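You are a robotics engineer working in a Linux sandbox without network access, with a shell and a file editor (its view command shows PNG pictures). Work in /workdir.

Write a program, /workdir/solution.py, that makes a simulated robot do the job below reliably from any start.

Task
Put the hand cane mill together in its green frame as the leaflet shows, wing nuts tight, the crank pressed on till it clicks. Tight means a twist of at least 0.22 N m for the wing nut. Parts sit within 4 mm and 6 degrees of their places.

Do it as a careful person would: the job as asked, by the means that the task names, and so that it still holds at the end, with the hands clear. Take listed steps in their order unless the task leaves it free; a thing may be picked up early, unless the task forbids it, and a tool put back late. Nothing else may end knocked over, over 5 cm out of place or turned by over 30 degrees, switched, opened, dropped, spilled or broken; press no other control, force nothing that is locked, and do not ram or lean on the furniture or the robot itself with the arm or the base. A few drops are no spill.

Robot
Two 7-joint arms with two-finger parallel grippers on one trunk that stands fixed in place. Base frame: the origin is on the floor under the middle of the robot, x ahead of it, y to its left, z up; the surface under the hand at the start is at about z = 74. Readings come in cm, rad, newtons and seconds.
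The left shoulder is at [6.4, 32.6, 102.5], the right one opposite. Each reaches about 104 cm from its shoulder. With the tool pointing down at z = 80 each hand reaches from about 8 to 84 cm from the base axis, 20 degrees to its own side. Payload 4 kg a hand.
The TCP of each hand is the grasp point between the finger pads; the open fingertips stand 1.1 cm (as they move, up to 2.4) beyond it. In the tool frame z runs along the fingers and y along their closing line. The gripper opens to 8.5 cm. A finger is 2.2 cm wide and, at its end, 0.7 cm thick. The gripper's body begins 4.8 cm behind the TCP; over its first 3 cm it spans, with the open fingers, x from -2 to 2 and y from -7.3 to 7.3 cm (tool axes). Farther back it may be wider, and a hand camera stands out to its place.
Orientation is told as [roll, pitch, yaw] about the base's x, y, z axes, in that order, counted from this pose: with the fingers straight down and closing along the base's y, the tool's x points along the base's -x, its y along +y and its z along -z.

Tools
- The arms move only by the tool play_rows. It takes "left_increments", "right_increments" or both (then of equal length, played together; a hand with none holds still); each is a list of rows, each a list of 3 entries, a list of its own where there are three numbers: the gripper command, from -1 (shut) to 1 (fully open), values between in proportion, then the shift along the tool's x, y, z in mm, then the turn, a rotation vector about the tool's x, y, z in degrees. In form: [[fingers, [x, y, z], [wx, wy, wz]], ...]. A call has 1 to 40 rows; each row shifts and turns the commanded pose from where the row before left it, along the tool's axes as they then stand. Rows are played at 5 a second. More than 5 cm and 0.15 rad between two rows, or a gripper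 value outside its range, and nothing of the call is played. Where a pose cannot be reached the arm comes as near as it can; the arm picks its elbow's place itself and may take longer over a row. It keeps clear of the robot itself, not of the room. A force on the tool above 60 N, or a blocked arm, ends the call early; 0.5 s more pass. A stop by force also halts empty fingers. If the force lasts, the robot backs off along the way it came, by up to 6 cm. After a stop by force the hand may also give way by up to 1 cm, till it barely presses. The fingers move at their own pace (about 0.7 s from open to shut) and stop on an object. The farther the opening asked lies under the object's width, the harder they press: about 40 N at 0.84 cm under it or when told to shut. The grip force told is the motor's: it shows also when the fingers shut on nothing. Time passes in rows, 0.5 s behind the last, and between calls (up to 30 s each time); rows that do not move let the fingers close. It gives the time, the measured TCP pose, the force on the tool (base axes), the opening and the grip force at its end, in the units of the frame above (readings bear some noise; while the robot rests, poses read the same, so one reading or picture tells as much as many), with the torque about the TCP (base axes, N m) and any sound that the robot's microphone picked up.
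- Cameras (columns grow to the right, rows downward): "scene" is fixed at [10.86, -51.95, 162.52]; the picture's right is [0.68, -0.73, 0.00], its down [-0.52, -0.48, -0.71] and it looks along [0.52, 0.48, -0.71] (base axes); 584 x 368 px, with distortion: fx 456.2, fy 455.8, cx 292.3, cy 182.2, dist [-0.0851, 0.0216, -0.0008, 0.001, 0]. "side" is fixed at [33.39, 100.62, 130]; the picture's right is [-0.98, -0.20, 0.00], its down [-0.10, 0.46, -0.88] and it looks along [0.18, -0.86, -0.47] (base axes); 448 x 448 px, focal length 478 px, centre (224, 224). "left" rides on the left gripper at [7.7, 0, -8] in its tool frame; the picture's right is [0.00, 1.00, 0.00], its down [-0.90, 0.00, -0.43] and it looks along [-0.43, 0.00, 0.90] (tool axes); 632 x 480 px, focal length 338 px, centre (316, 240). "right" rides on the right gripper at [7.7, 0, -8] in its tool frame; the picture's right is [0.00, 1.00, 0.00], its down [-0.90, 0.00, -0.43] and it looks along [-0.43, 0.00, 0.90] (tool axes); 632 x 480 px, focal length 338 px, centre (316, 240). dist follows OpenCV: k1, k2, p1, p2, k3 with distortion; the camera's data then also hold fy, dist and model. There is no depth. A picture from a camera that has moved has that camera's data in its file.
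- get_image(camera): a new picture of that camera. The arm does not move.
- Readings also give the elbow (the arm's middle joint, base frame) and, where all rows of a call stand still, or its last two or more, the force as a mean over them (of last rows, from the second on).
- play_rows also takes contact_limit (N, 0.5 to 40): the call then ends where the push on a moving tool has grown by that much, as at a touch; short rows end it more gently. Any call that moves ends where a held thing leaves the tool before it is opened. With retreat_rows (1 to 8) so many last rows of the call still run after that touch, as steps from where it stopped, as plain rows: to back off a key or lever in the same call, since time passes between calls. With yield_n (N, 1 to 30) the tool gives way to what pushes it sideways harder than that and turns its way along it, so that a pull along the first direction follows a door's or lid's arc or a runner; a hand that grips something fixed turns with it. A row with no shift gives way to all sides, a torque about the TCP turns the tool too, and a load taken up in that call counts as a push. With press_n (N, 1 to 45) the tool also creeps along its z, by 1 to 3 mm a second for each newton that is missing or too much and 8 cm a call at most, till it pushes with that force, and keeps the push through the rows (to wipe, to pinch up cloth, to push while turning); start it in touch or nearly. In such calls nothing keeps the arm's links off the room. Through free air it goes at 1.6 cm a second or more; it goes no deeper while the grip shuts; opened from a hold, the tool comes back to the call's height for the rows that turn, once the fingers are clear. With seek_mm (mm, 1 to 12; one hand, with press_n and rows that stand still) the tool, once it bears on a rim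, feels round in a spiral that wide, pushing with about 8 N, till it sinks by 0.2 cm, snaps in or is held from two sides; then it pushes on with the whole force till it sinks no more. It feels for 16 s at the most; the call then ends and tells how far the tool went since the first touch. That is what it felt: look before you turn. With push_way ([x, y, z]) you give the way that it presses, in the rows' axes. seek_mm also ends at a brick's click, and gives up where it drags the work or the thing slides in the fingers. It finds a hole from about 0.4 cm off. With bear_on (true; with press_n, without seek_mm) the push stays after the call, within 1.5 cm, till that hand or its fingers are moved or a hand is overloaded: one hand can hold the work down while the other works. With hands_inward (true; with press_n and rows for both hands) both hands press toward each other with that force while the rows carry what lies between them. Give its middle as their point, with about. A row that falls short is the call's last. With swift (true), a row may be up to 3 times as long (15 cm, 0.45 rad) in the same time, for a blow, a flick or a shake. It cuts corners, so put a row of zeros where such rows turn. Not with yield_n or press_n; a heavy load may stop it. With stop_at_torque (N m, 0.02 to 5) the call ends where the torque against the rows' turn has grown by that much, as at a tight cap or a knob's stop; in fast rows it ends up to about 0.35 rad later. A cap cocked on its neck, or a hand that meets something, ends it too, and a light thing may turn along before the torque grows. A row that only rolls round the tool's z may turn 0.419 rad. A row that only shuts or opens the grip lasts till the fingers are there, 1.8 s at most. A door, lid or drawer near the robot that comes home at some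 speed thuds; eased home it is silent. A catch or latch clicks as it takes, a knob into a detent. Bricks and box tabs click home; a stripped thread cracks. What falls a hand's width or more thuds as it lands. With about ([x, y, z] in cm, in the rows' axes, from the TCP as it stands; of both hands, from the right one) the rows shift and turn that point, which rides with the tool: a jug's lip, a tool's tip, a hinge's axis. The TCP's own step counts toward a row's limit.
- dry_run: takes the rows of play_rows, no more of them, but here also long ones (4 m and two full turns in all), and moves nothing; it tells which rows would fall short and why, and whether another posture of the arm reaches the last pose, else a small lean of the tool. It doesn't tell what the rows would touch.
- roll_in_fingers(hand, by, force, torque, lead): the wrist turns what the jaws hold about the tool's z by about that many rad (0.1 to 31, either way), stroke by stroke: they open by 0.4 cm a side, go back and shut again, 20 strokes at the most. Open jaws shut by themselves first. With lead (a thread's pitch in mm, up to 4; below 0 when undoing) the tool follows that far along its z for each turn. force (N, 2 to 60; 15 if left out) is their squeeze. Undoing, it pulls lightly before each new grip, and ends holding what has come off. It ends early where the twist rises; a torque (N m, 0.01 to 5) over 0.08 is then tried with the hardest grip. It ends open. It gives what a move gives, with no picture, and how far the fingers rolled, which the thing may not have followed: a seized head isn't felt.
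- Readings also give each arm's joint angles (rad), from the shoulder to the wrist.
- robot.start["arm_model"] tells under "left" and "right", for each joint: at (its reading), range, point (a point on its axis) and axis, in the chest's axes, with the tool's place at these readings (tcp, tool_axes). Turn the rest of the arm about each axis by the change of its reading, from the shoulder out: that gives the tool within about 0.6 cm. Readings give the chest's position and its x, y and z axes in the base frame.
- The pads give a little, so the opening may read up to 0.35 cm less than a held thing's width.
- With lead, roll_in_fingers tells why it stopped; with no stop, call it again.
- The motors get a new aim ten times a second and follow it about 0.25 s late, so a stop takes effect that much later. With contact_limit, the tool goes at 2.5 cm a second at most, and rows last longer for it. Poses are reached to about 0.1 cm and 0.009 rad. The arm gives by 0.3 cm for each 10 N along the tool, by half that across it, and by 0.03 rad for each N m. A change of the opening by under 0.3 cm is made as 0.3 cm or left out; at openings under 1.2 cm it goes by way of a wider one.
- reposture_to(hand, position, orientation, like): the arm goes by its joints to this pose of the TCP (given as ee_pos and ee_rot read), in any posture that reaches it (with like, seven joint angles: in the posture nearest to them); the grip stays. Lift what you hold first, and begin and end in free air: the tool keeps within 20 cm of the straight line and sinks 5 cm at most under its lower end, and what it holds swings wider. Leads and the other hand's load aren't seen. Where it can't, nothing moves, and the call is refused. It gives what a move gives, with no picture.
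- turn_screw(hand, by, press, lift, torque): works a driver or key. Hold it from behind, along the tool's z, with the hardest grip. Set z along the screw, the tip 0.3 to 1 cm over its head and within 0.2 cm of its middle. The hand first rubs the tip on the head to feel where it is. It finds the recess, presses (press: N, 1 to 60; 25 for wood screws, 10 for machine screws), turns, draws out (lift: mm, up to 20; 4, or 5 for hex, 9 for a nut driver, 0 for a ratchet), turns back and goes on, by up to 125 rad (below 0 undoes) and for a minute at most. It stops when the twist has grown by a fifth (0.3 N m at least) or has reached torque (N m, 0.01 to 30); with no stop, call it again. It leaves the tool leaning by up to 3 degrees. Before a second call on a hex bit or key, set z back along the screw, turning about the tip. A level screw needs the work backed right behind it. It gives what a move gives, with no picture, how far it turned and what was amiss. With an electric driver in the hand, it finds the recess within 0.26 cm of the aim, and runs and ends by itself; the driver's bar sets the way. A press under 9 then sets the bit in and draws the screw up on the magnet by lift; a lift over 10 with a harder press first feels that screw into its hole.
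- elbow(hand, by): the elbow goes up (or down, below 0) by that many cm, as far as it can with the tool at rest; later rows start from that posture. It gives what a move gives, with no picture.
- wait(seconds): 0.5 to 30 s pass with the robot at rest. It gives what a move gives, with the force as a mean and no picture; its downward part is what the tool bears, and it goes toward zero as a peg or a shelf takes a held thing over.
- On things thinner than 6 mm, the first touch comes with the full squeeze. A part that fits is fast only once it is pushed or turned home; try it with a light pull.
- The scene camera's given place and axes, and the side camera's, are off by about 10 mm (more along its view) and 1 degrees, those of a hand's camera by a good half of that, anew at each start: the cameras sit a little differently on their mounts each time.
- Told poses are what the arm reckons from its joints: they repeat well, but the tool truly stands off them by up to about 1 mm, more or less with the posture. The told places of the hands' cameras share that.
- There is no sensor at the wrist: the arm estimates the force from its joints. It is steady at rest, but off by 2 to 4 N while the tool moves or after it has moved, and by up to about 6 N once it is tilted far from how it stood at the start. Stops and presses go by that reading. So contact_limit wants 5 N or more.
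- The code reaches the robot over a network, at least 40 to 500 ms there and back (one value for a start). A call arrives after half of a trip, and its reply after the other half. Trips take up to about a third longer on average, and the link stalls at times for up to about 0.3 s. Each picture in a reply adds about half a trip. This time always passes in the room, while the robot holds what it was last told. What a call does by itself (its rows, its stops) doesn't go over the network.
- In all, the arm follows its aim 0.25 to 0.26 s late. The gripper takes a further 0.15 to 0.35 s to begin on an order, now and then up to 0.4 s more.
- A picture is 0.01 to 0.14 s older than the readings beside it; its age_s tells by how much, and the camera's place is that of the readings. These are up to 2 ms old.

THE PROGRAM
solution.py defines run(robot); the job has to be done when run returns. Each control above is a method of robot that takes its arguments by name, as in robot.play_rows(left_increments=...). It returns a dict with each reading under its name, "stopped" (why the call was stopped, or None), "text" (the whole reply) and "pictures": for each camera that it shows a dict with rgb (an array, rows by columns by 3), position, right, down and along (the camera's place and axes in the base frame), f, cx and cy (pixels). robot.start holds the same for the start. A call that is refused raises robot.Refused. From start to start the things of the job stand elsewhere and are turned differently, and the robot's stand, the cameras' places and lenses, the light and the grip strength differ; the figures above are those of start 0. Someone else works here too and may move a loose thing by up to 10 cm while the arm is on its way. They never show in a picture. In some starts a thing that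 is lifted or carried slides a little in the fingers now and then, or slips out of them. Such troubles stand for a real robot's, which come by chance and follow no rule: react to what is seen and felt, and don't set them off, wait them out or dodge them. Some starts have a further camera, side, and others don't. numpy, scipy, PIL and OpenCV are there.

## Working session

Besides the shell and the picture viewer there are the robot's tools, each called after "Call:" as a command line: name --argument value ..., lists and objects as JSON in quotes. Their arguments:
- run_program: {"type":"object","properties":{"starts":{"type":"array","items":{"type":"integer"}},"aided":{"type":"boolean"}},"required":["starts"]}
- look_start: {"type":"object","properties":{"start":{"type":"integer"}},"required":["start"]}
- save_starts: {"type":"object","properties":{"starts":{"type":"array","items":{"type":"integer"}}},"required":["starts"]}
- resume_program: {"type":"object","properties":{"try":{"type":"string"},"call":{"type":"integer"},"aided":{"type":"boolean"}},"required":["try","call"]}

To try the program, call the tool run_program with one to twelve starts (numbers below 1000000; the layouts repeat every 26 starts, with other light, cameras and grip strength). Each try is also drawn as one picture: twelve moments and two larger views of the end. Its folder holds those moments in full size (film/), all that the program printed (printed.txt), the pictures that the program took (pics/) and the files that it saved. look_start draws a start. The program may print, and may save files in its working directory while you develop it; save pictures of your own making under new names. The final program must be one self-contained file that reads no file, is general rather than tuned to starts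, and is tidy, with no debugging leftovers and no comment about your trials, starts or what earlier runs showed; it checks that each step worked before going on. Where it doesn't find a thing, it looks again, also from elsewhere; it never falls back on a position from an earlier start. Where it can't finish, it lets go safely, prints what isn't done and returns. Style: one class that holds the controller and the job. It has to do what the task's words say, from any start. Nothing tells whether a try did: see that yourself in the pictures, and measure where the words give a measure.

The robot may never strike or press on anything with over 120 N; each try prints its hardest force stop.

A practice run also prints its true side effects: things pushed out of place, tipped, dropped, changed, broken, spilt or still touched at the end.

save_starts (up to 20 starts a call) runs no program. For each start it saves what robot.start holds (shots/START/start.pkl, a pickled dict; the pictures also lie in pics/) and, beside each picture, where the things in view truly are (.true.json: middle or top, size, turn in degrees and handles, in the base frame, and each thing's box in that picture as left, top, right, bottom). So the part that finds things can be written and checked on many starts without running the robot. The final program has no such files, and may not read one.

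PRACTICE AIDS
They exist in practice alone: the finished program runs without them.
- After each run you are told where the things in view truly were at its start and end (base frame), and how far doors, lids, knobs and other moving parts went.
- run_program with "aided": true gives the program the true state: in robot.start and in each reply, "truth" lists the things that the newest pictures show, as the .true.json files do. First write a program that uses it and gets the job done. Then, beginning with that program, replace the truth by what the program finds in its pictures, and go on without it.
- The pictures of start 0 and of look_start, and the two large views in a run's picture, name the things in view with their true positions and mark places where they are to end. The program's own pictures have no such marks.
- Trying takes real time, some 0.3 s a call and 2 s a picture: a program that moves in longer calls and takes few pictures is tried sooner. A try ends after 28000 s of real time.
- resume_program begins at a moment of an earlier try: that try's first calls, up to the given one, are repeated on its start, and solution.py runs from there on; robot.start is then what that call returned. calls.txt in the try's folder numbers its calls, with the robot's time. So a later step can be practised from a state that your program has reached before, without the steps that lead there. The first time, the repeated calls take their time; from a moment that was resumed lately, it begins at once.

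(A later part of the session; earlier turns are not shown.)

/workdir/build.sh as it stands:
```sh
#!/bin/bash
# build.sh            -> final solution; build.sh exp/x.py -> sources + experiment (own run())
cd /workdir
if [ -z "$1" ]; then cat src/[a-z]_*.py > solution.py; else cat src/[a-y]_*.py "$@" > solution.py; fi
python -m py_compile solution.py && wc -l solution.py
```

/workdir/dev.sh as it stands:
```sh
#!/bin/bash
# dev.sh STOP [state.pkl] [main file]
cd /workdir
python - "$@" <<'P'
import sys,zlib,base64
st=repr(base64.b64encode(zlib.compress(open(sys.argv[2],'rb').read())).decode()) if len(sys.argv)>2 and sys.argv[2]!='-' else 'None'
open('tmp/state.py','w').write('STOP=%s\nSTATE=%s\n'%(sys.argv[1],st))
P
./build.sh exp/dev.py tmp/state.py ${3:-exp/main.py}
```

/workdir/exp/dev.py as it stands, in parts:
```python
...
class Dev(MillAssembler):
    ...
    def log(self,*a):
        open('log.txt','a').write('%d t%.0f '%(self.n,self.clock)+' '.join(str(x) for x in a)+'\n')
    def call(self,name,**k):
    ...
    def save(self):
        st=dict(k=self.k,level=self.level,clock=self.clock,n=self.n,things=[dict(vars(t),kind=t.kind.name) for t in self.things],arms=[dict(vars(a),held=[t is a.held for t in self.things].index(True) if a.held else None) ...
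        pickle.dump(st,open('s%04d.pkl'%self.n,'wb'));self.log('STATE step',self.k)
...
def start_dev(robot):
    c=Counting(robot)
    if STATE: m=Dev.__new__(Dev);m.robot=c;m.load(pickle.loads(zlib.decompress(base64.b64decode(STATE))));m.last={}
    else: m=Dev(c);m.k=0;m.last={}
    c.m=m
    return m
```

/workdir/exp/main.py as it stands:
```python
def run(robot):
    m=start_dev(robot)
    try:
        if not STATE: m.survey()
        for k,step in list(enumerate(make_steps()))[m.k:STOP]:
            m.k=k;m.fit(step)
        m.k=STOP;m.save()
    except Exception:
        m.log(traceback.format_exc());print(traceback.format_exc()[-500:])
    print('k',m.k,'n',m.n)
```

Call:
resume_program --try "014_start0" --call 277

```text
start 0: the program ran to its end; ended at 552 s after 66 calls; force stops 0; side effects: cm nut is still touched; picture: runs/018_start0/film.png
truly, at the start (base frame, cm): juice pan middle [69.0, 30.2, 75.6], turned -62.0 degrees; pulp strainer middle [63.7, 50.7, 75.4], turned -47.0 degrees; short roller middle [52.9, 31.6, 77.6], turned -157.0 degrees; long roller middle [46.0, 27.1, 77.6], turned -157.0 degrees; tall bearing block middle [44.8, 4.9, 76.3], turned -50.0 degrees; short bearing block middle [51.4, 2.9, 75.6], turned -178.0 degrees; tall bearing block middle [68.4, -9.4, 76.3], turned -86.0 degrees; short bearing block middle [77.4, -39.2, 75.6], turned 34.0 degrees; gear guard middle [83.6, -30.3, 79.5], turned -138.0 degrees; top bridge middle [50.4, -11.4, 75.3], turned 53.0 degrees; feed chute middle [87.5, -20.9, 75.0], turned 174.0 degrees; wing nut middle [68.8, -36.8, 74.6], turned -76.0 degrees; wing nut middle [55.9, -27.5, 74.6], turned 33.0 degrees; mill crank middle [72.0, -28.1, 75.2], turned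 1.0 degrees; roller rest middle [49.4, 29.2, 75.9], turned -67.0 degrees
truly, at the end (base frame, cm): juice pan middle [62.8, 10.0, 76.6], turned -90.0 degrees; pulp strainer middle [62.8, 9.9, 78.6], turned -90.0 degrees; short roller middle [64.0, 10.8, 82.5], turned -180.0 degrees; long roller middle [64.0, 9.5, 87.1], turned 180.0 degrees; short bearing block middle [64.0, 15.6, 88.8], turned 90.0 degrees; short bearing block middle [64.0, 4.4, 88.8], turned 90.0 degrees; gear guard middle [64.0, 19.1, 84.7], turned -90.0 degrees; top bridge middle [64.1, 10.1, 91.8], turned -90.0 degrees; feed chute middle [87.5, -20.9, 75.0], turned 174.0 degrees; wing nut middle [68.8, -36.8, 74.6], turned -76.0 degrees; wing nut middle [65.9, 15.6, 92.9], turned 180.0 degrees; mill crank middle [72.0, -28.1, 75.2], turned 1.0 degrees; roller rest middle [49.5, 29.2, 75.9], turned -67.0 degrees; leaflet middle [94.6, 6.1, 87.3], turned -93.0 degrees
trying again: the fingers missed the wing nut
k 10 n 343
```

```bash
cd /workdir; grep -v -e drift runs/018_start0/log.txt | cut -c1-200
```

```text
277 t447 STATE step 10
277 t447 PLAN wing nut right  w3.4 cost9.5 legs2 lean56@121 cam121 -> lean26@78 cam-111 [ 46.95 -15.08  74.31] cpu0.7
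279 t453  route left True [ 44.    48.   102.02] err [0.05 0.31] cpu0.0 6s [-0.44  0.1  -0.06  1.88  0.    0.91  0.04]
281 t460  route right True [ 59.62 -35.39  81.4 ] err [0.16 0.16] cpu0.0 7s [-0.4   1.42 -0.24  0.49 -0.41  1.98  2.37]
282 t460  place wing nut True q0.66 L300 [ 55.92 -27.59  74.66] d [0.01 0.01 0.03] [-0.03  0.12 -0.04]
283 t463   rows 10 {'contact_limit': 7} [58.52, -31.85, 78.65] F [4.2, -5.7, -1.4] w 4.64 
284 t463  place wing nut True q0.67 L384 [ 55.93 -27.6   74.66] d [ 0.   -0.    0.01] [-0.02  0.   -0.03]
285 t465   rows 7 {'contact_limit': 7} [57.14, -29.43, 76.82] F [4.9, -4.1, -1.3] w 4.64 
286 t467   rows 4 {'contact_limit': 7} [56.81, -29.1, 76.36] F [3.7, -1.5, -1.7] w 4.64 
287 t468   rows 6 {'contact_limit': 5} [56.85, -29.11, 76.03] F [2.2, -2.4, 0.8] w 4.64 stopped in row 6 (right hand): the force on the tool changed by as much as was asked; the commanded pose now l
289 t471   rows 1 {} [56.88, -29.01, 76.18] F [4.0, -2.4, 1.1] w 1.13 stopped in row 1 (right hand): the held thing left the tool; the commanded pose is now the measured one
291 t473 TROUBLE the fingers missed the wing nut
291 t473 STATE step 10
291 t473 PLAN wing nut right  w3.4 cost9.6 legs2 lean56@121 cam121 -> lean26@78 cam-111 [ 46.95 -15.08  74.31] cpu0.5
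293 t475  route right True [ 59.68 -35.4   81.4 ] err [0.07 0.29] cpu0.0 2s [-0.41  1.42 -0.25  0.5  -0.4   1.97  2.37]
294 t475  place wing nut False q0.02 L302 [ 55.93 -27.6   74.66] d [0. 0. 0.] [0. 0. 0.]
297 t482  route right True [ 52.58 -27.96  92.57] err [0.09 0.48] cpu0.0 5s [ 0.48  0.29  0.45  2.09 -0.38  0.37  0.37]
300 t486  route right True [ 50.23 -32.74  91.24] err [0.09 0.32] cpu0.0 4s [ 0.5   0.29  0.67  2.19 -0.78  0.4  -0.32]
301 t486 STATE step 10
301 t486 PLAN wing nut right  w3.4 cost6.5 legs2 lean0@-74 cam48 -> lean0@0 cam30 [ 47.   -15.    74.02] cpu0.4
303 t493  route right True [ 54.6  -24.62  86.3 ] err [0.11 0.22] cpu0.0 6s [ 0.33  0.63  0.26  1.62 -0.2   0.92  0.84]
304 t493  place wing nut True q0.60 L318 [ 54.68 -24.59  75.07] d [-0.03 -0.08  0.  ] [ 0.02 -0.01 -0.43]
305 t496   rows 11 {'contact_limit': 7} [54.7, -24.59, 81.28] F [2.1, 3.6, 1.0] w 4.64 
306 t496  place wing nut True q0.71 L424 [ 54.66 -24.57  75.07] d [ 0.03 -0.01  0.01] [-0.03 -0.05 -0.27]
307 t498   rows 7 {'contact_limit': 7} [54.75, -24.58, 77.98] F [3.2, 1.3, 0.1] w 4.64 
308 t500   rows 4 {'contact_limit': 7} [54.67, -24.53, 77.27] F [2.6, 0.9, -0.2] w 4.64 
311 t502  grip wing nut q0.77 L535 d [0.05 0.01 0.03] [-0.02  0.03 -0.01] w 3.39
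311 t502 STATE step 10
311 t502 PLAN wing nut right held w3.4 cost6.3 legs2 lean0@-83 cam48 -> lean0@0 cam30 [ 47.   -15.    74.02] cpu0.5
313 t505  route right True [ 46.95 -15.01  79.34] err [0.14 0.27] cpu0.0 3s [ 0.64  0.68  0.34  1.84 -0.35  0.68  0.43]
314 t505  grip wing nut q0.77 L535 d [0. 0. 0.] [-0.  0. -0.] w 3.39
315 t506   rows 4 {'contact_limit': 7} [47.02, -14.98, 77.82] F [3.3, 0.7, 1.1] w 3.39 
316 t508   rows 4 {'contact_limit': 5} [46.94, -15.04, 77.31] F [2.4, 1.2, 0.5] w 3.39 
318 t510 STATE step 10
318 t510 PLAN wing nut left  w3.4 cost2.9 legs1 lean0@0 cam-150 -> lean0@-54 cam90 [65.82 15.61 91.21] cpu0.3
320 t514  route right True [ 44.   -48.   102.02] err [0.13 0.3 ] cpu0.0 4s [ 0.36  0.11  0.84  1.9  -0.14  0.91  0.18]
322 t521  route left True [ 47.   -15.    86.31] err [0.05 0.33] cpu0.0 7s [ 0.59  1.04 -0.74  0.97  0.64  1.33  1.42]
323 t521  place wing nut True q0.65 L315 [ 47.13 -15.11  75.07] d [-0.16 -0.06  0.  ] [ 0.01  0.02 -0.09]
324 t524   rows 11 {'contact_limit': 7} [47.06, -15.07, 81.23] F [0.2, -0.1, 1.0] w 4.64 
325 t524  place wing nut True q0.66 L417 [ 47.07 -15.1   75.07] d [0.04 0.04 0.  ] [ 0.   -0.03  0.07]
326 t527   rows 7 {'contact_limit': 7} [47.09, -15.04, 77.89] F [0.8, -0.5, 0.5] w 4.64 
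327 t528   rows 3 {'contact_limit': 7} [47.03, -15.15, 77.37] F [0.7, -0.6, 0.9] w 4.64 
330 t531  grip wing nut q0.69 L523 d [-0.01  0.02 -0.  ] [ 0.02 -0.   -0.02] w 3.39
330 t531 STATE step 10
330 t531 PLAN wing nut left held w3.4 cost2.7 legs1 lean0@-66 cam-150 -> lean0@-54 cam90 [65.82 15.61 91.21] cpu0.3
333 t544  route left True [65.79 15.63 97.3 ] err [0.07 0.39] cpu0.1 13s [ 0.29  0.83  0.03  0.83 -0.03  1.48 -1.83]
334 t544  grip wing nut q0.79 L523 d [-0.  0. -0.] [ 0. -0. -0.] w 3.39
334 t544  off seat [-0.04  0.02  2.81] [-0.06 -0.04 -0.31]
335 t546   rows 4 {'contact_limit': 8} [65.85, 15.7, 95.97] F [0.7, -0.1, -1.0] w 3.39 
336 t546  grip wing nut q0.78 L523 d [-0.  0. -0.] [ 0. -0. -0.] w 3.39
336 t546  off seat [-0.01  0.07  1.55] [-0.01  0.02  0.17]
338 t547  grip wing nut q0.77 L523 d [-0.  0. -0.] [ 0. -0. -0.] w 3.39
338 t547  off seat [-0.01 -0.08  1.69] [-0.05  0.01  0.17]
340 t548  grip wing nut q0.77 L523 d [-0.  0. -0.] [ 0.  0. -0.] w 3.39
340 t548  off seat [-0.01  0.08  1.54] [-0.03  0.03  0.19]
340 t548 STATE step 10
341 t550   rows 8 {'contact_limit': 6} [65.91, 15.67, 95.26] F [1.1, 0.3, -0.3] w 3.39 stopped in row 8 (left hand): the force on the tool changed by as much as was asked; the commanded pose now li
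342 t550  grip wing nut q0.76 L522 d [0. 0. 0.] [-0.  0. -0.] w 3.39
342 t550  off seat [0.04 0.04 0.84] [-0.03  0.01 -0.31]
342 t550 taken
343 t552   wait None
343 t552 clock: 551.9
left_ee_pos: [65.91, 15.66, 95.26]
left_ee_rot: [0.0, -0.002, -1.576]
left_wrist_force: [0.5, 2.5, -0.4]
left_mean force: [0.75, 1.86, -0.58]
left_wrist_torque: [0.11, 0.2, 0.08]
left_gripper_width: 3.39
left_grip_force: 40.1
left_joint angles: [0.279, 0.836, 0.002, 0.876, -0.003, 1.428, -1.845]
left_elbow: [36.2, 24.89, 130.69]
right_ee_pos: [44.12, -48.0, 101.99]
right_ee_rot: [0.004, 0.258, 2.798]
right_wrist_force: [0.4, 1.5, 0.1]
right_mean force: [0.32, 1.44, 0.21]
right_wrist_torque: [-0.47, 0.02, 0.01]
right_gripper_width: 4.64
right_grip_force: 0.1
right_joint angles: [0.365, 0.112, 0.836, 1.899, -0.138, 0.913, 0.185]
right_elbow: [11.11, -31.9, 144.2]
chest position: [-0.0, 0.01, 102.46]
chest axes: [[1.0, 0.0, 0.0], [0.0, 1.0, -0.0001], [0.0, 0.0001, 1.0]]
343 t552 STATE step 10
```

```bash
cd /workdir; head -3 runs/018_start0/calls.txt | cut -c1-150; tail -3 runs/018_start0/calls.txt | cut -c1-150; cat > exp/n3.py <<'E'
def run(robot):
    m=start_dev(robot);arm=m.arms[0];th=arm.held
    def rep(tag,r):
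        t=[x for x in r.get('truth',{}).get('things',[]) if 'nut' in x['name']] if isinstance(r.get('truth'),dict) else [x for x in r.get('truth',[]) if 'nut' in x['name']]
        m.log(tag,r.get('left_ee_pos'),r.get('left_ee_rot'),'F',r.get('left_wrist_force'),'T',r.get('left_wrist_torque'),'w',r.get('left_gripper_width'),'q7',r.get('left_joint angles',[0]*7)[6],r['stopped'],{k:v for k,v in r.items() if not k.startswith(('left_ee','left_wr','left_gr','left_j','left_el','right_','chest','text','pictures','truth','clock','stopped'))},[(x['centre'],x.get('turn')) for x in t if x['centre'][2]>80])
    def pic(): rep('pic',m.call('get_image',camera='left'))
    pic()
    for k in range(3):
        rep('turn',m.call('play_rows',left_increments=[[-1,[0,0,0],[0,0,15]]]*6,press_n=5));pic()
    rep('wait',m.call('wait',seconds=0.5))
    r=m.call('roll_in_fingers',hand='left',by=6.3,force=30,lead=1.0);rep('roll',r);m.log(r['text'][:900]);pic()
    r=m.call('roll_in_fingers',hand='left',by=6.3,force=30,lead=1.0);rep('roll',r);pic()
    print('k',m.k,'n',m.n)
E
./dev.sh 11 runs/018_start0/s0343.pkl exp/n3.py
```

```text
1 7.5 s reposture_to
2 15.9 s reposture_to
3 16.0 s get_image
341 550.5 s play_rows
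342 550.6 s get_image
343 551.9 s wait
1362 solution.py
```

Call:
resume_program --try "018_start0" --call 343 --aided true

```text
start 0: the program ran to its end; ended at 630 s after 12 calls; force stops 0; side effects: none; picture: runs/019_start0/film.png
truly, at the start (base frame, cm): juice pan middle [69.0, 30.2, 75.6], turned -62.0 degrees; pulp strainer middle [63.7, 50.7, 75.4], turned -47.0 degrees; short roller middle [52.9, 31.6, 77.6], turned -157.0 degrees; long roller middle [46.0, 27.1, 77.6], turned -157.0 degrees; tall bearing block middle [44.8, 4.9, 76.3], turned -50.0 degrees; short bearing block middle [51.4, 2.9, 75.6], turned -178.0 degrees; tall bearing block middle [68.4, -9.4, 76.3], turned -86.0 degrees; short bearing block middle [77.4, -39.2, 75.6], turned 34.0 degrees; gear guard middle [83.6, -30.3, 79.5], turned -138.0 degrees; top bridge middle [50.4, -11.4, 75.3], turned 53.0 degrees; feed chute middle [87.5, -20.9, 75.0], turned 174.0 degrees; wing nut middle [68.8, -36.8, 74.6], turned -76.0 degrees; wing nut middle [55.9, -27.5, 74.6], turned 33.0 degrees; mill crank middle [72.0, -28.1, 75.2], turned 1.0 degrees; roller rest middle [49.4, 29.2, 75.9], turned -67.0 degrees
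truly, at the end (base frame, cm): juice pan middle [62.8, 10.0, 76.6], turned -90.0 degrees; pulp strainer middle [62.8, 9.9, 78.6], turned -90.0 degrees; short roller middle [64.0, 10.8, 82.5], turned -180.0 degrees; long roller middle [64.0, 9.5, 87.1], turned 180.0 degrees; tall bearing block middle [64.0, 15.6, 84.8], turned -90.0 degrees; short bearing block middle [64.0, 4.4, 88.8], turned 90.0 degrees; gear guard middle [64.0, 19.1, 84.7], turned -90.0 degrees; top bridge middle [64.1, 10.1, 91.8], turned -90.0 degrees; feed chute middle [87.5, -20.9, 75.0], turned 174.0 degrees; wing nut middle [68.8, -36.8, 74.6], turned -76.0 degrees; wing nut middle [65.9, 15.6, 92.7], turned -92.0 degrees; mill crank middle [72.0, -28.1, 75.2], turned 1.0 degrees; roller rest middle [49.5, 29.2, 75.9], turned -67.0 degrees; leaflet middle [94.6, 6.1, 87.3], turned -93.0 degrees
k 10 n 355
```

```bash
cd /workdir; cat runs/019_start0/log.txt | cut -c1-420
```

```text
344 t552 pic None None F None T None w None q7 0 None {'taken': ''} [([65.9, 15.6, 92.9], None)]
345 t555   rows 6 {'press_n': 5} [65.95, 15.61, 95.24] F [0.8, 2.8, 4.9] w 3.39 
345 t555 turn [65.95, 15.61, 95.24] [-0.002, 0.005, 3.136] F [0.8, 2.8, 4.9] T [-0.06, 0.13, 0.18] w 3.39 q7 -0.394 None {"left joints allow a turn about the tool's z of": [3.665, -2.967]} [([65.9, 15.6, 92.9], None)]
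346 t555 pic None None F None T None w None q7 0 None {'taken': ''} [([65.9, 15.6, 92.9], None)]
347 t558   rows 6 {'press_n': 5} [65.9, 15.56, 95.21] F [0.0, 0.8, 4.4] w 3.39 
347 t558 turn [65.9, 15.56, 95.21] [-0.007, 0.0, 1.569] F [0.0, 0.8, 4.4] T [0.14, 0.31, 0.08] w 3.39 q7 1.061 None {"left joints allow a turn about the tool's z of": [2.094, -4.538]} [([65.9, 15.6, 92.9], None)]
348 t558 pic None None F None T None w None q7 0 None {'taken': ''} [([65.9, 15.6, 92.9], None)]
349 t562   rows 6 {'press_n': 5} [65.84, 15.63, 95.14] F [-0.3, 2.3, 3.5] w 3.39 
349 t562 turn [65.84, 15.63, 95.14] [0.0, -0.002, -0.007] F [-0.3, 2.3, 3.5] T [-0.18, 0.2, 0.1] w 3.39 q7 2.543 None {"left joints allow a turn about the tool's z of": [0.524, -6.109]} [([65.9, 15.6, 92.9], None)]
350 t562 pic None None F None T None w None q7 0 None {'taken': ''} [([65.9, 15.6, 92.9], None)]
351 t563   wait None
351 t563 wait [65.84, 15.63, 95.14] [0.0, -0.002, -0.007] F [-0.6, 2.7, 3.9] T [-0.2, 0.2, 0.12] w 3.39 q7 2.543 None {'left_mean force': [-0.59, 2.61, 3.9]} [([65.9, 15.6, 92.9], None)]
352 t596   roll_in_fingers None
352 t596 roll [65.92, 15.62, 95.04] [-0.002, -0.005, -0.026] F [0.0, -0.2, 0.6] T [-0.05, 0.11, 0.06] w 5.03 q7 2.634 None {'left_mean force': [0.09, -0.42, 0.64], 'fingers rolled': 6.301, 'strokes': 3} [([65.9, 15.6, 92.8], None)]
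352 t596 clock: 595.7
left_ee_pos: [65.92, 15.62, 95.04]
left_ee_rot: [-0.002, -0.005, -0.026]
left_wrist_force: [0.0, -0.2, 0.6]
left_mean force: [0.09, -0.42, 0.64]
left_wrist_torque: [-0.05, 0.11, 0.06]
left_gripper_width: 5.03
left_grip_force: 0.0
left_joint angles: [0.045, 0.913, -0.654, 0.873, 0.506, 1.477, 2.634]
left_elbow: [39.08, 32.19, 128.5]
right_ee_pos: [44.13, -48.01, 101.97]
right_ee_rot: [0.004, 0.259, 2.798]
right_wrist_force: [0.1, 2.7, 0.3]
right_mean force: [0.14, 2.16, 0.06]
right_wrist_torque: [-0.62, -0.05, 0.16]
right_gripper_width: 4.64
right_grip_force: 0.1
right_joint angles: [0.363, 0.112, 0.836, 1.899, -0.138, 0.913, 0.183]
right_elbow: [11.11, -31.89, 144.21]
chest position: [-0.0, 0.0, 102.46]
chest axes: [[1.0, 0.0, 0.0], [0.0, 1.0, 0.0], [0.0, 0.0, 1.0]]
fingers rolled: 6.301
strokes: 3
353 t596 pic None None F None T None w None q7 0 None {'taken': ''} [([65.9, 15.6, 92.8], None)]
354 t630   roll_in_fingers None
354 t630 roll [65.89, 15.64, 94.97] [-0.005, -0.007, -0.043] F [0.7, 0.0, 1.4] T [0.0, 0.28, 0.04] w 5.03 q7 2.662 None {'left_mean force': [0.67, -0.11, 1.56], 'fingers rolled': 6.301, 'strokes': 3} [([65.9, 15.6, 92.7], None)]
355 t630 pic None None F None T None w None q7 0 None {'taken': ''} [([65.9, 15.6, 92.7], None)]
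```

```bash
cd /workdir; cat > exp/n3.py <<'E'
def run(robot):
    m=start_dev(robot);arm=m.arms[0];th=arm.held
    def rep(tag,r):
        t=[x for x in r.get('truth',{}).get('things',[]) if 'nut' in x['name']] if isinstance(r.get('truth'),dict) else [x for x in r.get('truth',[]) if 'nut' in x['name']]
        m.log(tag,r.get('left_ee_pos'),r.get('left_ee_rot'),'F',r.get('left_wrist_force'),'T',r.get('left_wrist_torque'),'w',r.get('left_gripper_width'),'q7',r.get('left_joint angles',[0]*7)[6],(r['stopped'] or '')[:150],{k:v for k,v in r.items() if not k.startswith(('left_ee','left_wr','left_gr','left_j','left_el','right_','chest','text','pictures','truth','clock','stopped','left joints'))},[x for x in t if x['centre'][2]>80] if tag=='pic' else [x['centre'][2] for x in t if x['centre'][2]>80])
    def pic(): rep('pic',m.call('get_image',camera='left'))
    rep('turn',m.call('play_rows',left_increments=[[-1,[0,0,0],[0,0,22.5]]]*9,press_n=4))
    op=2*4.4/8.52-1
    for k in range(22):
        r=m.call('play_rows',left_increments=[[op,[0,0,0],[0,0,0]]]+[[op,[0,0,0],[0,0,-22.5]]]*8+[[op,[0,0,0.5*(k>0)],[0,0,0]],[-1,[0,0,0],[0,0,0]]]);rep('back',r)
        if k<13: r=m.call('play_rows',left_increments=[[-1,[0,0,0],[0,0,22.5]]]*8,stop_at_torque=0.25)
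        else: r=m.call('play_rows',left_increments=[[-1,[0,0,0],[0,0,10]]]*18,stop_at_torque=0.25)
        rep('turn',r)
        if k%4==3: pic()
        if r['stopped'] and k>10: break
    m.save();pic()
    for k in range(14):
        r=m.call('play_rows',left_increments=[[-1,[0,0,0],[0,0,3]]]+[[-1,[0,0,0],[0,0,0]]]*3);rep('step',r)
        if r['left_wrist_torque'][2]>1.5 or 'heard' in r: break
    pic()
    print('k',m.k,'n',m.n)
E
./dev.sh 11 runs/018_start0/s0343.pkl exp/n3.py
```

```text
1370 solution.py
```

Call:
resume_program --try "018_start0" --call 343 --aided true

```text
start 0: the program ran to its end; ended at 688 s after 44 calls; force stops 0; side effects: cm nut is still touched; picture: runs/020_start0/film.png
truly, at the start (base frame, cm): juice pan middle [69.0, 30.2, 75.6], turned -62.0 degrees; pulp strainer middle [63.7, 50.7, 75.4], turned -47.0 degrees; short roller middle [52.9, 31.6, 77.6], turned -157.0 degrees; long roller middle [46.0, 27.1, 77.6], turned -157.0 degrees; tall bearing block middle [44.8, 4.9, 76.3], turned -50.0 degrees; short bearing block middle [51.4, 2.9, 75.6], turned -178.0 degrees; tall bearing block middle [68.4, -9.4, 76.3], turned -86.0 degrees; short bearing block middle [77.4, -39.2, 75.6], turned 34.0 degrees; gear guard middle [83.6, -30.3, 79.5], turned -138.0 degrees; top bridge middle [50.4, -11.4, 75.3], turned 53.0 degrees; feed chute middle [87.5, -20.9, 75.0], turned 174.0 degrees; wing nut middle [68.8, -36.8, 74.6], turned -76.0 degrees; wing nut middle [55.9, -27.5, 74.6], turned 33.0 degrees; mill crank middle [72.0, -28.1, 75.2], turned 1.0 degrees; roller rest middle [49.4, 29.2, 75.9], turned -67.0 degrees
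truly, at the end (base frame, cm): juice pan middle [62.8, 10.0, 76.6], turned -90.0 degrees; pulp strainer middle [62.8, 9.9, 78.6], turned -90.0 degrees; short roller middle [64.0, 10.8, 82.5], turned -180.0 degrees; long roller middle [64.0, 9.5, 87.1], turned 180.0 degrees; tall bearing block middle [64.0, 15.6, 84.8], turned -90.0 degrees; short bearing block middle [64.0, 15.6, 88.8], turned 90.0 degrees; tall bearing block middle [64.0, 4.4, 84.8], turned -90.0 degrees; short bearing block middle [64.0, 4.4, 88.8], turned 90.0 degrees; gear guard middle [64.0, 19.1, 84.7], turned -90.0 degrees; top bridge middle [64.1, 10.1, 91.8], turned -90.0 degrees; feed chute middle [87.5, -20.9, 75.0], turned 174.0 degrees; wing nut middle [68.8, -36.8, 74.6], turned -76.0 degrees; wing nut middle [65.9, 15.6, 92.3], turned -176.0 degrees; mill crank middle [72.0, -28.1, 75.2], turned 1.0 degrees; roller rest middle [49.5, 29.2, 75.9], turned -67.0 degrees; leaflet middle [94.6, 6.1, 87.3], turned -93.0 degrees
k 10 n 387
```

```bash
cd /workdir; grep -v "  rows" runs/020_start0/log.txt | cut -c1-330 | sed 's/None None F None T None w None q7 0//'
```

```text
344 t558 turn [65.88, 15.56, 95.2] [-0.002, -0.003, 1.171] F [0.3, 0.9, 4.8] T [0.18, -0.02, 0.03] w 3.39 q7 1.435  {} [92.9]
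345 t563 back [65.86, 15.56, 95.13] [-0.002, 0.002, -1.971] F [-1.5, -0.7, 2.5] T [-0.01, 0.02, 0.15] w 3.39 q7 -1.072  {'left_mean force': [-0.55, -0.34, 2.08]} [92.9]
346 t567 turn [65.92, 15.66, 95.07] [-0.005, -0.004, 1.174] F [1.8, 1.0, 0.2] T [-0.09, 0.01, 0.02] w 3.39 q7 1.3  {} [92.8]
347 t572 back [65.89, 15.61, 94.98] [0.002, 0.002, -1.967] F [0.3, -0.4, 0.4] T [0.05, 0.04, 0.05] w 3.39 q7 -1.066  {} [92.8]
348 t576 turn [65.92, 15.65, 94.93] [-0.004, -0.002, 1.176] F [2.6, 0.3, 0.8] T [-0.02, -0.01, 0.13] w 3.39 q7 1.295  {} [92.8]
349 t581 back [65.9, 15.58, 94.92] [0.0, 0.002, -1.97] F [1.4, 0.0, 1.2] T [0.06, 0.33, 0.05] w 3.39 q7 -1.066  {} [92.8]
350 t584 turn [65.91, 15.64, 94.89] [-0.003, -0.004, 1.17] F [1.3, 1.8, 0.1] T [-0.13, -0.09, 0.04] w 3.39 q7 1.306  {} [92.7]
351 t590 back [65.87, 15.55, 94.9] [-0.002, 0.005, -1.969] F [0.9, -0.5, 0.8] T [-0.04, 0.12, 0.0] w 3.39 q7 -1.072  {} [92.7]
352 t594 turn [65.92, 15.68, 94.86] [-0.003, -0.003, 1.176] F [0.1, 2.6, -0.4] T [-0.17, -0.12, 0.06] w 3.39 q7 1.299  {} [92.7]
353 t594 pic   {'taken': ''} [{'name': 'wing nut', 'centre': [65.9, 15.6, 92.7], 'size': [3.4, 1.7, 2.1], 'yaw': -21.0, 'tilt': 0, 'foot_top_z': [91.6, 93.7]}]
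354 t599 back [65.84, 15.54, 94.85] [0.002, 0.0, -1.967] F [0.2, 0.4, 0.9] T [-0.08, 0.28, 0.04] w 3.39 q7 -1.068  {} [92.7]
355 t603 turn [65.92, 15.69, 94.81] [-0.007, -0.005, 1.178] F [2.6, 2.3, 1.2] T [-0.03, -0.02, -0.03] w 3.39 q7 1.292  {} [92.6]
356 t608 back [65.84, 15.51, 94.85] [0.002, 0.003, -1.963] F [3.1, -0.2, 0.8] T [-0.17, 0.1, -0.05] w 3.39 q7 -1.072  {} [92.6]
357 t613 turn [65.92, 15.72, 94.79] [-0.005, -0.002, 1.464] F [-0.8, 1.0, 0.0] T [-0.08, -0.04, 0.11] w 3.39 q7 1.028 stopped in row 8 (left hand): the torque grew by the amount asked; the commanded pose is now the measured one {} [92.6]
358 t619 back [65.89, 15.72, 94.72] [0.007, 0.002, -1.674] F [-2.5, -1.4, 0.7] T [0.0, 0.12, 0.14] w 3.39 q7 -1.36  {} [92.6]
359 t622 turn [65.88, 15.49, 94.68] [-0.009, -0.003, 1.461] F [-5.9, -3.5, 0.2] T [-0.16, -0.04, -0.03] w 3.39 q7 1.002  {} [92.5]
360 t628 back [65.9, 15.77, 94.76] [0.005, 0.005, -1.672] F [-1.8, 0.6, 2.0] T [0.04, 0.29, 0.04] w 3.39 q7 -1.358  {} [92.5]
361 t631 turn [65.86, 15.45, 94.7] [-0.011, -0.002, 1.456] F [-3.5, -2.9, 0.5] T [-0.23, -0.03, 0.02] w 3.39 q7 1.007  {} [92.5]
362 t631 pic   {'taken': ''} [{'name': 'wing nut', 'centre': [65.9, 15.6, 92.5], 'size': [3.4, 1.7, 2.1], 'yaw': -6.0, 'tilt': 0, 'foot_top_z': [91.4, 93.5]}]
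363 t637 back [65.89, 15.8, 94.68] [0.006, 0.005, -1.67] F [-2.5, 1.7, -0.3] T [0.02, 0.08, -0.03] w 3.39 q7 -1.36  {} [92.5]
364 t642 turn [65.86, 15.43, 94.64] [-0.007, 0.001, 1.457] F [-1.9, -3.7, 1.2] T [-0.07, 0.06, 0.05] w 3.39 q7 1.012  {} [92.4]
365 t648 back [65.89, 15.79, 94.65] [0.007, 0.003, -1.672] F [-1.7, 0.9, 0.6] T [-0.18, 0.21, 0.04] w 3.39 q7 -1.351  {} [92.4]
366 t651 turn [65.87, 15.44, 94.61] [-0.009, 0.004, 1.457] F [-3.3, -4.7, -0.1] T [-0.04, 0.04, 0.15] w 3.39 q7 0.988  {} [92.4]
367 t656 back [65.92, 15.75, 94.54] [0.002, 0.005, -1.677] F [-2.7, 1.1, 1.4] T [-0.12, 0.1, 0.03] w 3.39 q7 -1.347  {} [92.4]
368 t661 turn [65.87, 15.45, 94.49] [-0.009, -0.002, 1.462] F [-1.9, -3.5, 0.3] T [-0.18, 0.18, 0.19] w 3.39 q7 0.983  {} [92.3]
369 t667 back [65.92, 15.81, 94.49] [0.005, 0.005, -1.675] F [-3.1, 2.5, 0.5] T [-0.25, 0.02, 0.05] w 3.39 q7 -1.346  {} [92.3]
370 t668 turn [65.97, 15.8, 94.46] [0.0, 0.007, -2.056] F [1.4, 1.2, 0.6] T [0.0, 0.37, -0.16] w 3.39 q7 -1.058 stopped in row 2 (left hand): the torque grew by the amount asked; the commanded pose is now the measured one {} [92.3]
371 t668 pic   {'taken': ''} [{'name': 'wing nut', 'centre': [65.9, 15.6, 92.3], 'size': [3.4, 1.7, 2.1], 'yaw': 157.0, 'tilt': 0, 'foot_top_z': [91.3, 93.4]}]
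371 t668 STATE step 10
372 t668 pic   {'taken': ''} [{'name': 'wing nut', 'centre': [65.9, 15.6, 92.3], 'size': [3.4, 1.7, 2.1], 'yaw': 157.0, 'tilt': 0, 'foot_top_z': [91.3, 93.4]}]
373 t670 step [65.97, 15.79, 94.47] [0.0, 0.007, -2.091] F [-0.1, -0.3, 2.4] T [-0.09, 0.16, 0.15] w 3.39 q7 -1.025  {'left_mean force': [1.1, -0.05, 1.09]} [92.3]
374 t671 step [65.99, 15.8, 94.46] [0.0, 0.007, -2.14] F [1.2, -0.3, 1.1] T [-0.02, 0.4, 0.09] w 3.39 q7 -0.981  {'left_mean force': [1.72, -0.08, 0.22]} [92.3]
375 t673 step [65.99, 15.77, 94.46] [-0.002, 0.007, -2.201] F [2.0, -0.1, -0.5] T [-0.09, 0.41, 0.15] w 3.39 q7 -0.925  {'left_mean force': [1.84, -0.06, -0.22]} [92.3]
376 t674 step [66.01, 15.78, 94.45] [-0.001, 0.007, -2.248] F [1.4, 0.0, 0.8] T [-0.15, 0.3, 0.22] w 3.35 q7 -0.881  {'left_mean force': [2.01, -0.26, 0.44]} [92.3]
377 t675 step [66.01, 15.76, 94.45] [-0.003, 0.007, -2.3] F [0.8, -1.0, 1.7] T [0.02, 0.15, 0.21] w 3.35 q7 -0.834  {'left_mean force': [1.23, -1.09, 1.64]} [92.3]
378 t677 step [66.01, 15.75, 94.45] [-0.004, 0.007, -2.358] F [0.7, -2.1, 2.8] T [0.14, 0.41, -0.08] w 3.31 q7 -0.782  {'left_mean force': [1.25, -1.69, 2.14]} [92.3]
379 t678 step [66.07, 15.77, 94.46] [0.0, 0.009, -2.414] F [2.1, -1.7, 2.2] T [-0.1, 0.13, -0.01] w 3.24 q7 -0.728  {'left_mean force': [2.6, -1.52, 1.93]} [92.3]
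380 t680 step [66.07, 15.75, 94.46] [-0.001, 0.012, -2.468] F [3.0, -0.6, 1.2] T [-0.19, -0.02, -0.17] w 3.2 q7 -0.679  {'left_mean force': [2.99, -0.81, 1.32]} [92.3]
381 t681 step [66.04, 15.72, 94.46] [0.0, 0.012, -2.52] F [2.4, -1.9, 0.3] T [-0.14, 0.06, -0.17] w 3.12 q7 -0.63  {'left_mean force': [2.31, -1.81, 0.43]} [92.3]
382 t682 step [66.11, 15.74, 94.56] [-0.005, 0.016, -2.571] F [4.8, -2.1, 1.4] T [-0.03, 0.22, -0.05] w 1.25 q7 -0.588  {'left_mean force': [4.86, -2.23, 1.23]} [92.4]
383 t684 step [66.12, 15.74, 94.56] [-0.002, 0.012, -2.619] F [4.5, -1.2, 1.2] T [0.1, 0.05, 0.02] w 1.25 q7 -0.541  {'left_mean force': [4.28, -1.11, 1.02]} [92.3]
384 t685 step [66.11, 15.73, 94.57] [0.0, 0.016, -2.668] F [5.2, -1.9, 1.0] T [0.01, 0.24, 0.01] w 1.25 q7 -0.494  {'left_mean force': [5.23, -1.89, 1.05]} [92.3]
385 t687 step [66.12, 15.72, 94.57] [0.0, 0.015, -2.721] F [5.9, -2.5, 1.1] T [-0.05, 0.24, 0.14] w 1.25 q7 -0.447  {'left_mean force': [5.74, -2.56, 1.2]} [92.3]
386 t688 step [66.11, 15.7, 94.62] [0.002, 0.016, -2.777] F [3.9, -2.3, 2.1] T [-0.22, 0.16, 0.01] w 1.25 q7 -0.394  {'left_mean force': [3.83, -2.27, 2.07]} [92.3]
387 t688 pic   {'taken': ''} [{'name': 'wing nut', 'centre': [65.9, 15.6, 92.3], 'size': [3.4, 1.7, 2.1], 'yaw': -176.0, 'tilt': 0, 'foot_top_z': [91.3, 93.4]}]
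```

```bash
cd /workdir; python - <<'E'
s=open('exp/n3.py').read()
a=s.index("    rep('turn',m.call('play_rows',left_increments=[[-1,[0,0,0],[0,0,22.5]]]*9")
s=s[:a]+'''    rep('turn',m.call('play_rows',left_increments=[[-1,[0,0,0],[0,0,22.5]]]*9,press_n=4))
    op=2*4.4/8.52-1
    rep('open',m.call('play_rows',left_increments=[[op,[0,0,0],[0,0,0]],[op,[0,0,-5.5],[0,0,0]]]+[[op,[0,0,0],[0,0,-22.5]]]*4+[[-1,[0,0,0],[0,0,0]]]))
    rep('turn',m.call('play_rows',left_increments=[[-1,[0,0,0],[0,0,22.5]]]*4))
    for k in range(22):
        r=m.call('play_rows',left_increments=[[op,[0,0,0],[0,0,0]]]+[[op,[0,0,0],[0,0,-22.5]]]*8+[[op,[0,0,0.5],[0,0,0]],[-1,[0,0,0],[0,0,0]]])
        if k>8: rep('back',r)
        if k<9: r=m.call('play_rows',left_increments=[[-1,[0,0,0],[0,0,22.5]]]*8,stop_at_torque=0.45)
        else: r=m.call('play_rows',left_increments=[[-1,[0,0,0],[0,0,6]]]*30,stop_at_torque=0.35)
        rep('turn',r)
        if r['stopped'] and k>8 or r['left_gripper_width']>0.6: break
    m.save();pic()
    for k in range(12):
        r=m.call('play_rows',left_increments=[[-1,[0,0,0],[0,0,3*(k>0)]]]);T=[m.call('play_rows',left_increments=[[-1,[0,0,0],[0,0,0]]])['left_wrist_torque'][2] for _ in range(5)]
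        rep('step %.2f %.2f'%(np.mean(T),np.std(T)),r)
        if 'heard' in r: break
        if k%4==3: pic()
    rep('open',m.call('play_rows',left_increments=[[op,[0,0,0],[0,0,0]]]))
    m.log('rest',[m.call('play_rows',left_increments=[[op,[0,0,0],[0,0,0]]])['left_wrist_torque'][2] for _ in range(8)])
    pic()
    print('k',m.k,'n',m.n)
'''
open('exp/n3.py','w').write(s)
E
./dev.sh 11 runs/018_start0/s0343.pkl exp/n3.py
```

```text
1376 solution.py
```

Call:
resume_program --try "018_start0" --call 343 --aided true

```text
start 0: the program ran to its end; ended at 732 s after 111 calls; force stops 0; side effects: none; picture: runs/021_start0/film.png
truly, at the start (base frame, cm): juice pan middle [69.0, 30.2, 75.6], turned -62.0 degrees; pulp strainer middle [63.7, 50.7, 75.4], turned -47.0 degrees; short roller middle [52.9, 31.6, 77.6], turned -157.0 degrees; long roller middle [46.0, 27.1, 77.6], turned -157.0 degrees; tall bearing block middle [44.8, 4.9, 76.3], turned -50.0 degrees; short bearing block middle [51.4, 2.9, 75.6], turned -178.0 degrees; tall bearing block middle [68.4, -9.4, 76.3], turned -86.0 degrees; short bearing block middle [77.4, -39.2, 75.6], turned 34.0 degrees; gear guard middle [83.6, -30.3, 79.5], turned -138.0 degrees; top bridge middle [50.4, -11.4, 75.3], turned 53.0 degrees; feed chute middle [87.5, -20.9, 75.0], turned 174.0 degrees; wing nut middle [68.8, -36.8, 74.6], turned -76.0 degrees; wing nut middle [55.9, -27.5, 74.6], turned 33.0 degrees; mill crank middle [72.0, -28.1, 75.2], turned 1.0 degrees; roller rest middle [49.4, 29.2, 75.9], turned -67.0 degrees
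truly, at the end (base frame, cm): juice pan middle [62.8, 10.0, 76.6], turned -90.0 degrees; pulp strainer middle [62.8, 9.9, 78.6], turned -90.0 degrees; short roller middle [64.0, 10.8, 82.5], turned -180.0 degrees; long roller middle [64.0, 9.5, 87.1], turned 180.0 degrees; tall bearing block middle [64.0, 4.4, 84.8], turned -90.0 degrees; short bearing block middle [64.0, 4.4, 88.8], turned 90.0 degrees; gear guard middle [64.0, 19.1, 84.7], turned -90.0 degrees; top bridge middle [64.1, 10.1, 91.8], turned -90.0 degrees; feed chute middle [87.5, -20.9, 75.0], turned 174.0 degrees; wing nut middle [68.8, -36.8, 74.6], turned -76.0 degrees; wing nut middle [65.9, 15.6, 92.3], turned 123.0 degrees; mill crank middle [72.0, -28.1, 75.2], turned 1.0 degrees; roller rest middle [49.5, 29.2, 75.9], turned -67.0 degrees; leaflet middle [94.6, 6.1, 87.3], turned -93.0 degrees
k 10 n 454
```

```bash
cd /workdir; grep -v -e "  rows" -e "  wait" runs/021_start0/log.txt | cut -c1-300 | sed -e 's/None None F None T None w None q7 0//' -e "s/{'left_mean force[^}]*}//"
```

```text
344 t558 turn [65.87, 15.56, 95.2] [-0.005, -0.002, 1.175] F [0.4, 0.8, 4.8] T [0.02, 0.06, 0.05] w 3.39 q7 1.431  {} [92.9]
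345 t562 open [65.91, 15.61, 95.51] [0.0, 0.002, 2.749] F [1.0, 1.2, 0.4] T [-0.07, 0.14, 0.09] w 0.31 q7 0.316  {} [92.9]
346 t564 turn [65.88, 15.59, 95.49] [0.0, -0.002, 1.173] F [0.4, -1.0, 0.3] T [0.21, 0.18, -0.05] w 0.31 q7 1.44  {} [92.9]
348 t572 turn [65.91, 15.66, 95.52] [-0.004, -0.003, 1.171] F [2.9, 1.3, 1.2] T [-0.11, 0.06, 0.03] w 0.31 q7 1.323  {} [92.8]
350 t582 turn [65.92, 15.66, 95.47] [-0.003, -0.003, 1.18] F [4.4, 0.9, 0.2] T [0.16, 0.26, 0.03] w 0.31 q7 1.312  {} [92.8]
352 t591 turn [65.95, 15.71, 95.47] [-0.002, -0.005, 1.177] F [1.1, 1.3, 0.3] T [0.0, 0.0, 0.03] w 0.31 q7 1.318  {} [92.7]
354 t599 turn [65.91, 15.69, 95.33] [-0.005, -0.004, 1.178] F [2.0, 0.6, -0.5] T [-0.07, 0.16, 0.12] w 0.31 q7 1.312  {} [92.7]
356 t608 turn [65.92, 15.68, 95.33] [-0.005, -0.002, 1.176] F [2.1, 0.2, 0.6] T [-0.03, 0.19, 0.06] w 0.31 q7 1.316  {} [92.6]
358 t617 turn [65.93, 15.68, 95.26] [-0.003, -0.004, 1.177] F [1.6, 2.4, -0.4] T [-0.16, 0.21, 0.1] w 0.31 q7 1.316  {} [92.6]
360 t625 turn [65.89, 15.6, 95.21] [-0.005, -0.003, 1.175] F [-0.3, -0.7, 1.3] T [-0.01, 0.17, -0.05] w 0.31 q7 1.318  {} [92.5]
362 t634 turn [65.91, 15.68, 95.12] [0.0, -0.004, 1.177] F [2.6, 0.8, -0.3] T [-0.03, 0.06, -0.09] w 0.31 q7 1.316  {} [92.5]
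364 t642 turn [65.92, 15.69, 95.13] [0.0, -0.002, 1.175] F [2.1, 1.2, 1.2] T [-0.05, 0.22, 0.06] w 0.31 q7 1.321  {} [92.4]
365 t648 back [65.87, 15.57, 95.1] [0.005, 0.005, -1.965] F [1.7, -0.7, 0.5] T [-0.02, 0.11, 0.12] w 0.31 q7 -1.082  {} [92.4]
366 t654 turn [65.9, 15.67, 95.04] [-0.003, -0.004, 1.174] F [2.1, 1.2, 1.1] T [-0.21, -0.04, 0.07] w 0.31 q7 1.843  {} [92.4]
367 t660 back [65.89, 15.59, 95.05] [0.002, 0.002, -1.971] F [2.3, -0.6, 0.0] T [0.13, 0.18, 0.04] w 0.31 q7 -1.063  {} [92.4]
368 t664 turn [65.88, 15.6, 95.06] [-0.005, 0.0, 2.632] F [0.4, 0.6, -0.9] T [-0.14, 0.23, -0.17] w 0.31 q7 0.51 stopped in row 17 (left hand): the torque grew by the amount asked; the commanded pose is now the measured one {} [92.3]
368 t664 STATE step 10
369 t664 pic   {'taken': ''} [{'name': 'wing nut', 'centre': [65.9, 15.6, 92.3], 'size': [3.4, 1.7, 2.1], 'yaw': 151.0, 'tilt': 0, 'foot_top_z': [91.3, 93.4]}]
375 t670 step -0.08 0.02 [65.88, 15.6, 95.06] [-0.005, 0.0, 2.635] F [-0.6, 0.5, -0.1] T [-0.21, 0.03, -0.11] w 0.31 q7 0.506   [92.3]
381 t674 step 0.17 0.03 [65.88, 15.61, 95.06] [-0.003, 0.0, 2.592] F [1.1, -0.9, -1.3] T [0.12, 0.18, 0.29] w 0.35 q7 0.546  {} [92.3]
387 t679 step 0.27 0.05 [65.88, 15.61, 95.06] [-0.004, 0.0, 2.545] F [0.6, -0.7, 0.3] T [0.07, 0.36, 0.41] w 0.35 q7 0.59  {} [92.3]
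393 t684 step 0.35 0.07 [65.88, 15.61, 95.06] [-0.004, 0.0, 2.493] F [0.7, -0.1, 0.7] T [-0.05, 0.37, 0.5] w 0.35 q7 0.639  {} [92.3]
394 t684 pic   {'taken': ''} [{'name': 'wing nut', 'centre': [65.9, 15.6, 92.3], 'size': [3.4, 1.7, 2.1], 'yaw': 143.0, 'tilt': 0, 'foot_top_z': [91.3, 93.4]}]
400 t689 step 0.31 0.05 [65.88, 15.61, 95.06] [-0.004, 0.0, 2.444] F [0.6, 0.0, 0.9] T [-0.28, 0.2, 0.52] w 0.35 q7 0.684  {} [92.3]
406 t694 step 0.39 0.07 [65.89, 15.61, 95.06] [-0.004, 0.0, 2.395] F [0.4, 0.6, 0.3] T [-0.32, -0.03, 0.55] w 0.35 q7 0.728  {} [92.3]
412 t699 step 0.52 0.06 [65.88, 15.61, 95.06] [-0.004, 0.0, 2.342] F [0.3, -0.7, 1.3] T [0.06, 0.31, 0.67] w 0.35 q7 0.777  {} [92.3]
418 t704 step 0.41 0.07 [65.89, 15.61, 95.06] [-0.003, 0.0, 2.29] F [1.5, -0.9, 0.2] T [-0.05, 0.17, 0.56] w 0.35 q7 0.824  {} [92.3]
419 t704 pic   {'taken': ''} [{'name': 'wing nut', 'centre': [65.9, 15.6, 92.3], 'size': [3.4, 1.7, 2.1], 'yaw': 132.0, 'tilt': 0, 'foot_top_z': [91.3, 93.4]}]
425 t709 step 0.52 0.08 [65.89, 15.61, 95.06] [-0.004, 0.0, 2.241] F [0.3, -0.7, 0.8] T [0.02, 0.3, 0.6] w 0.39 q7 0.869  {} [92.3]
431 t714 step 0.76 0.02 [65.88, 15.62, 95.06] [-0.003, 0.0, 2.189] F [0.4, -0.9, 0.2] T [0.07, 0.15, 0.78] w 0.43 q7 0.916  {} [92.3]
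437 t719 step 0.75 0.02 [65.88, 15.62, 95.06] [-0.004, 0.0, 2.14] F [0.8, 0.1, -0.5] T [-0.27, 0.03, 0.77] w 0.47 q7 0.962  {} [92.3]
443 t724 step 0.76 0.01 [65.88, 15.63, 95.06] [-0.003, 0.0, 2.084] F [-0.7, 0.4, 0.7] T [-0.22, -0.01, 0.83] w 0.51 q7 1.012  {} [92.3]
444 t724 pic   {'taken': ''} [{'name': 'wing nut', 'centre': [65.9, 15.6, 92.3], 'size': [3.4, 1.7, 2.1], 'yaw': 123.0, 'tilt': 0, 'foot_top_z': [91.3, 93.4]}]
445 t726 open [65.88, 15.63, 95.07] [-0.004, 0.002, 2.056] F [0.1, -0.1, -0.3] T [-0.1, 0.11, 0.03] w 4.41 q7 1.038   [92.3]
453 t732 rest [0.03, 0.05, 0.04, 0.06, 0.05, 0.03, 0.05, 0.03]
454 t732 pic   {'taken': ''} [{'name': 'wing nut', 'centre': [65.9, 15.6, 92.3], 'size': [3.4, 1.7, 2.1], 'yaw': 123.0, 'tilt': 0, 'foot_top_z': [91.3, 93.4]}]
```

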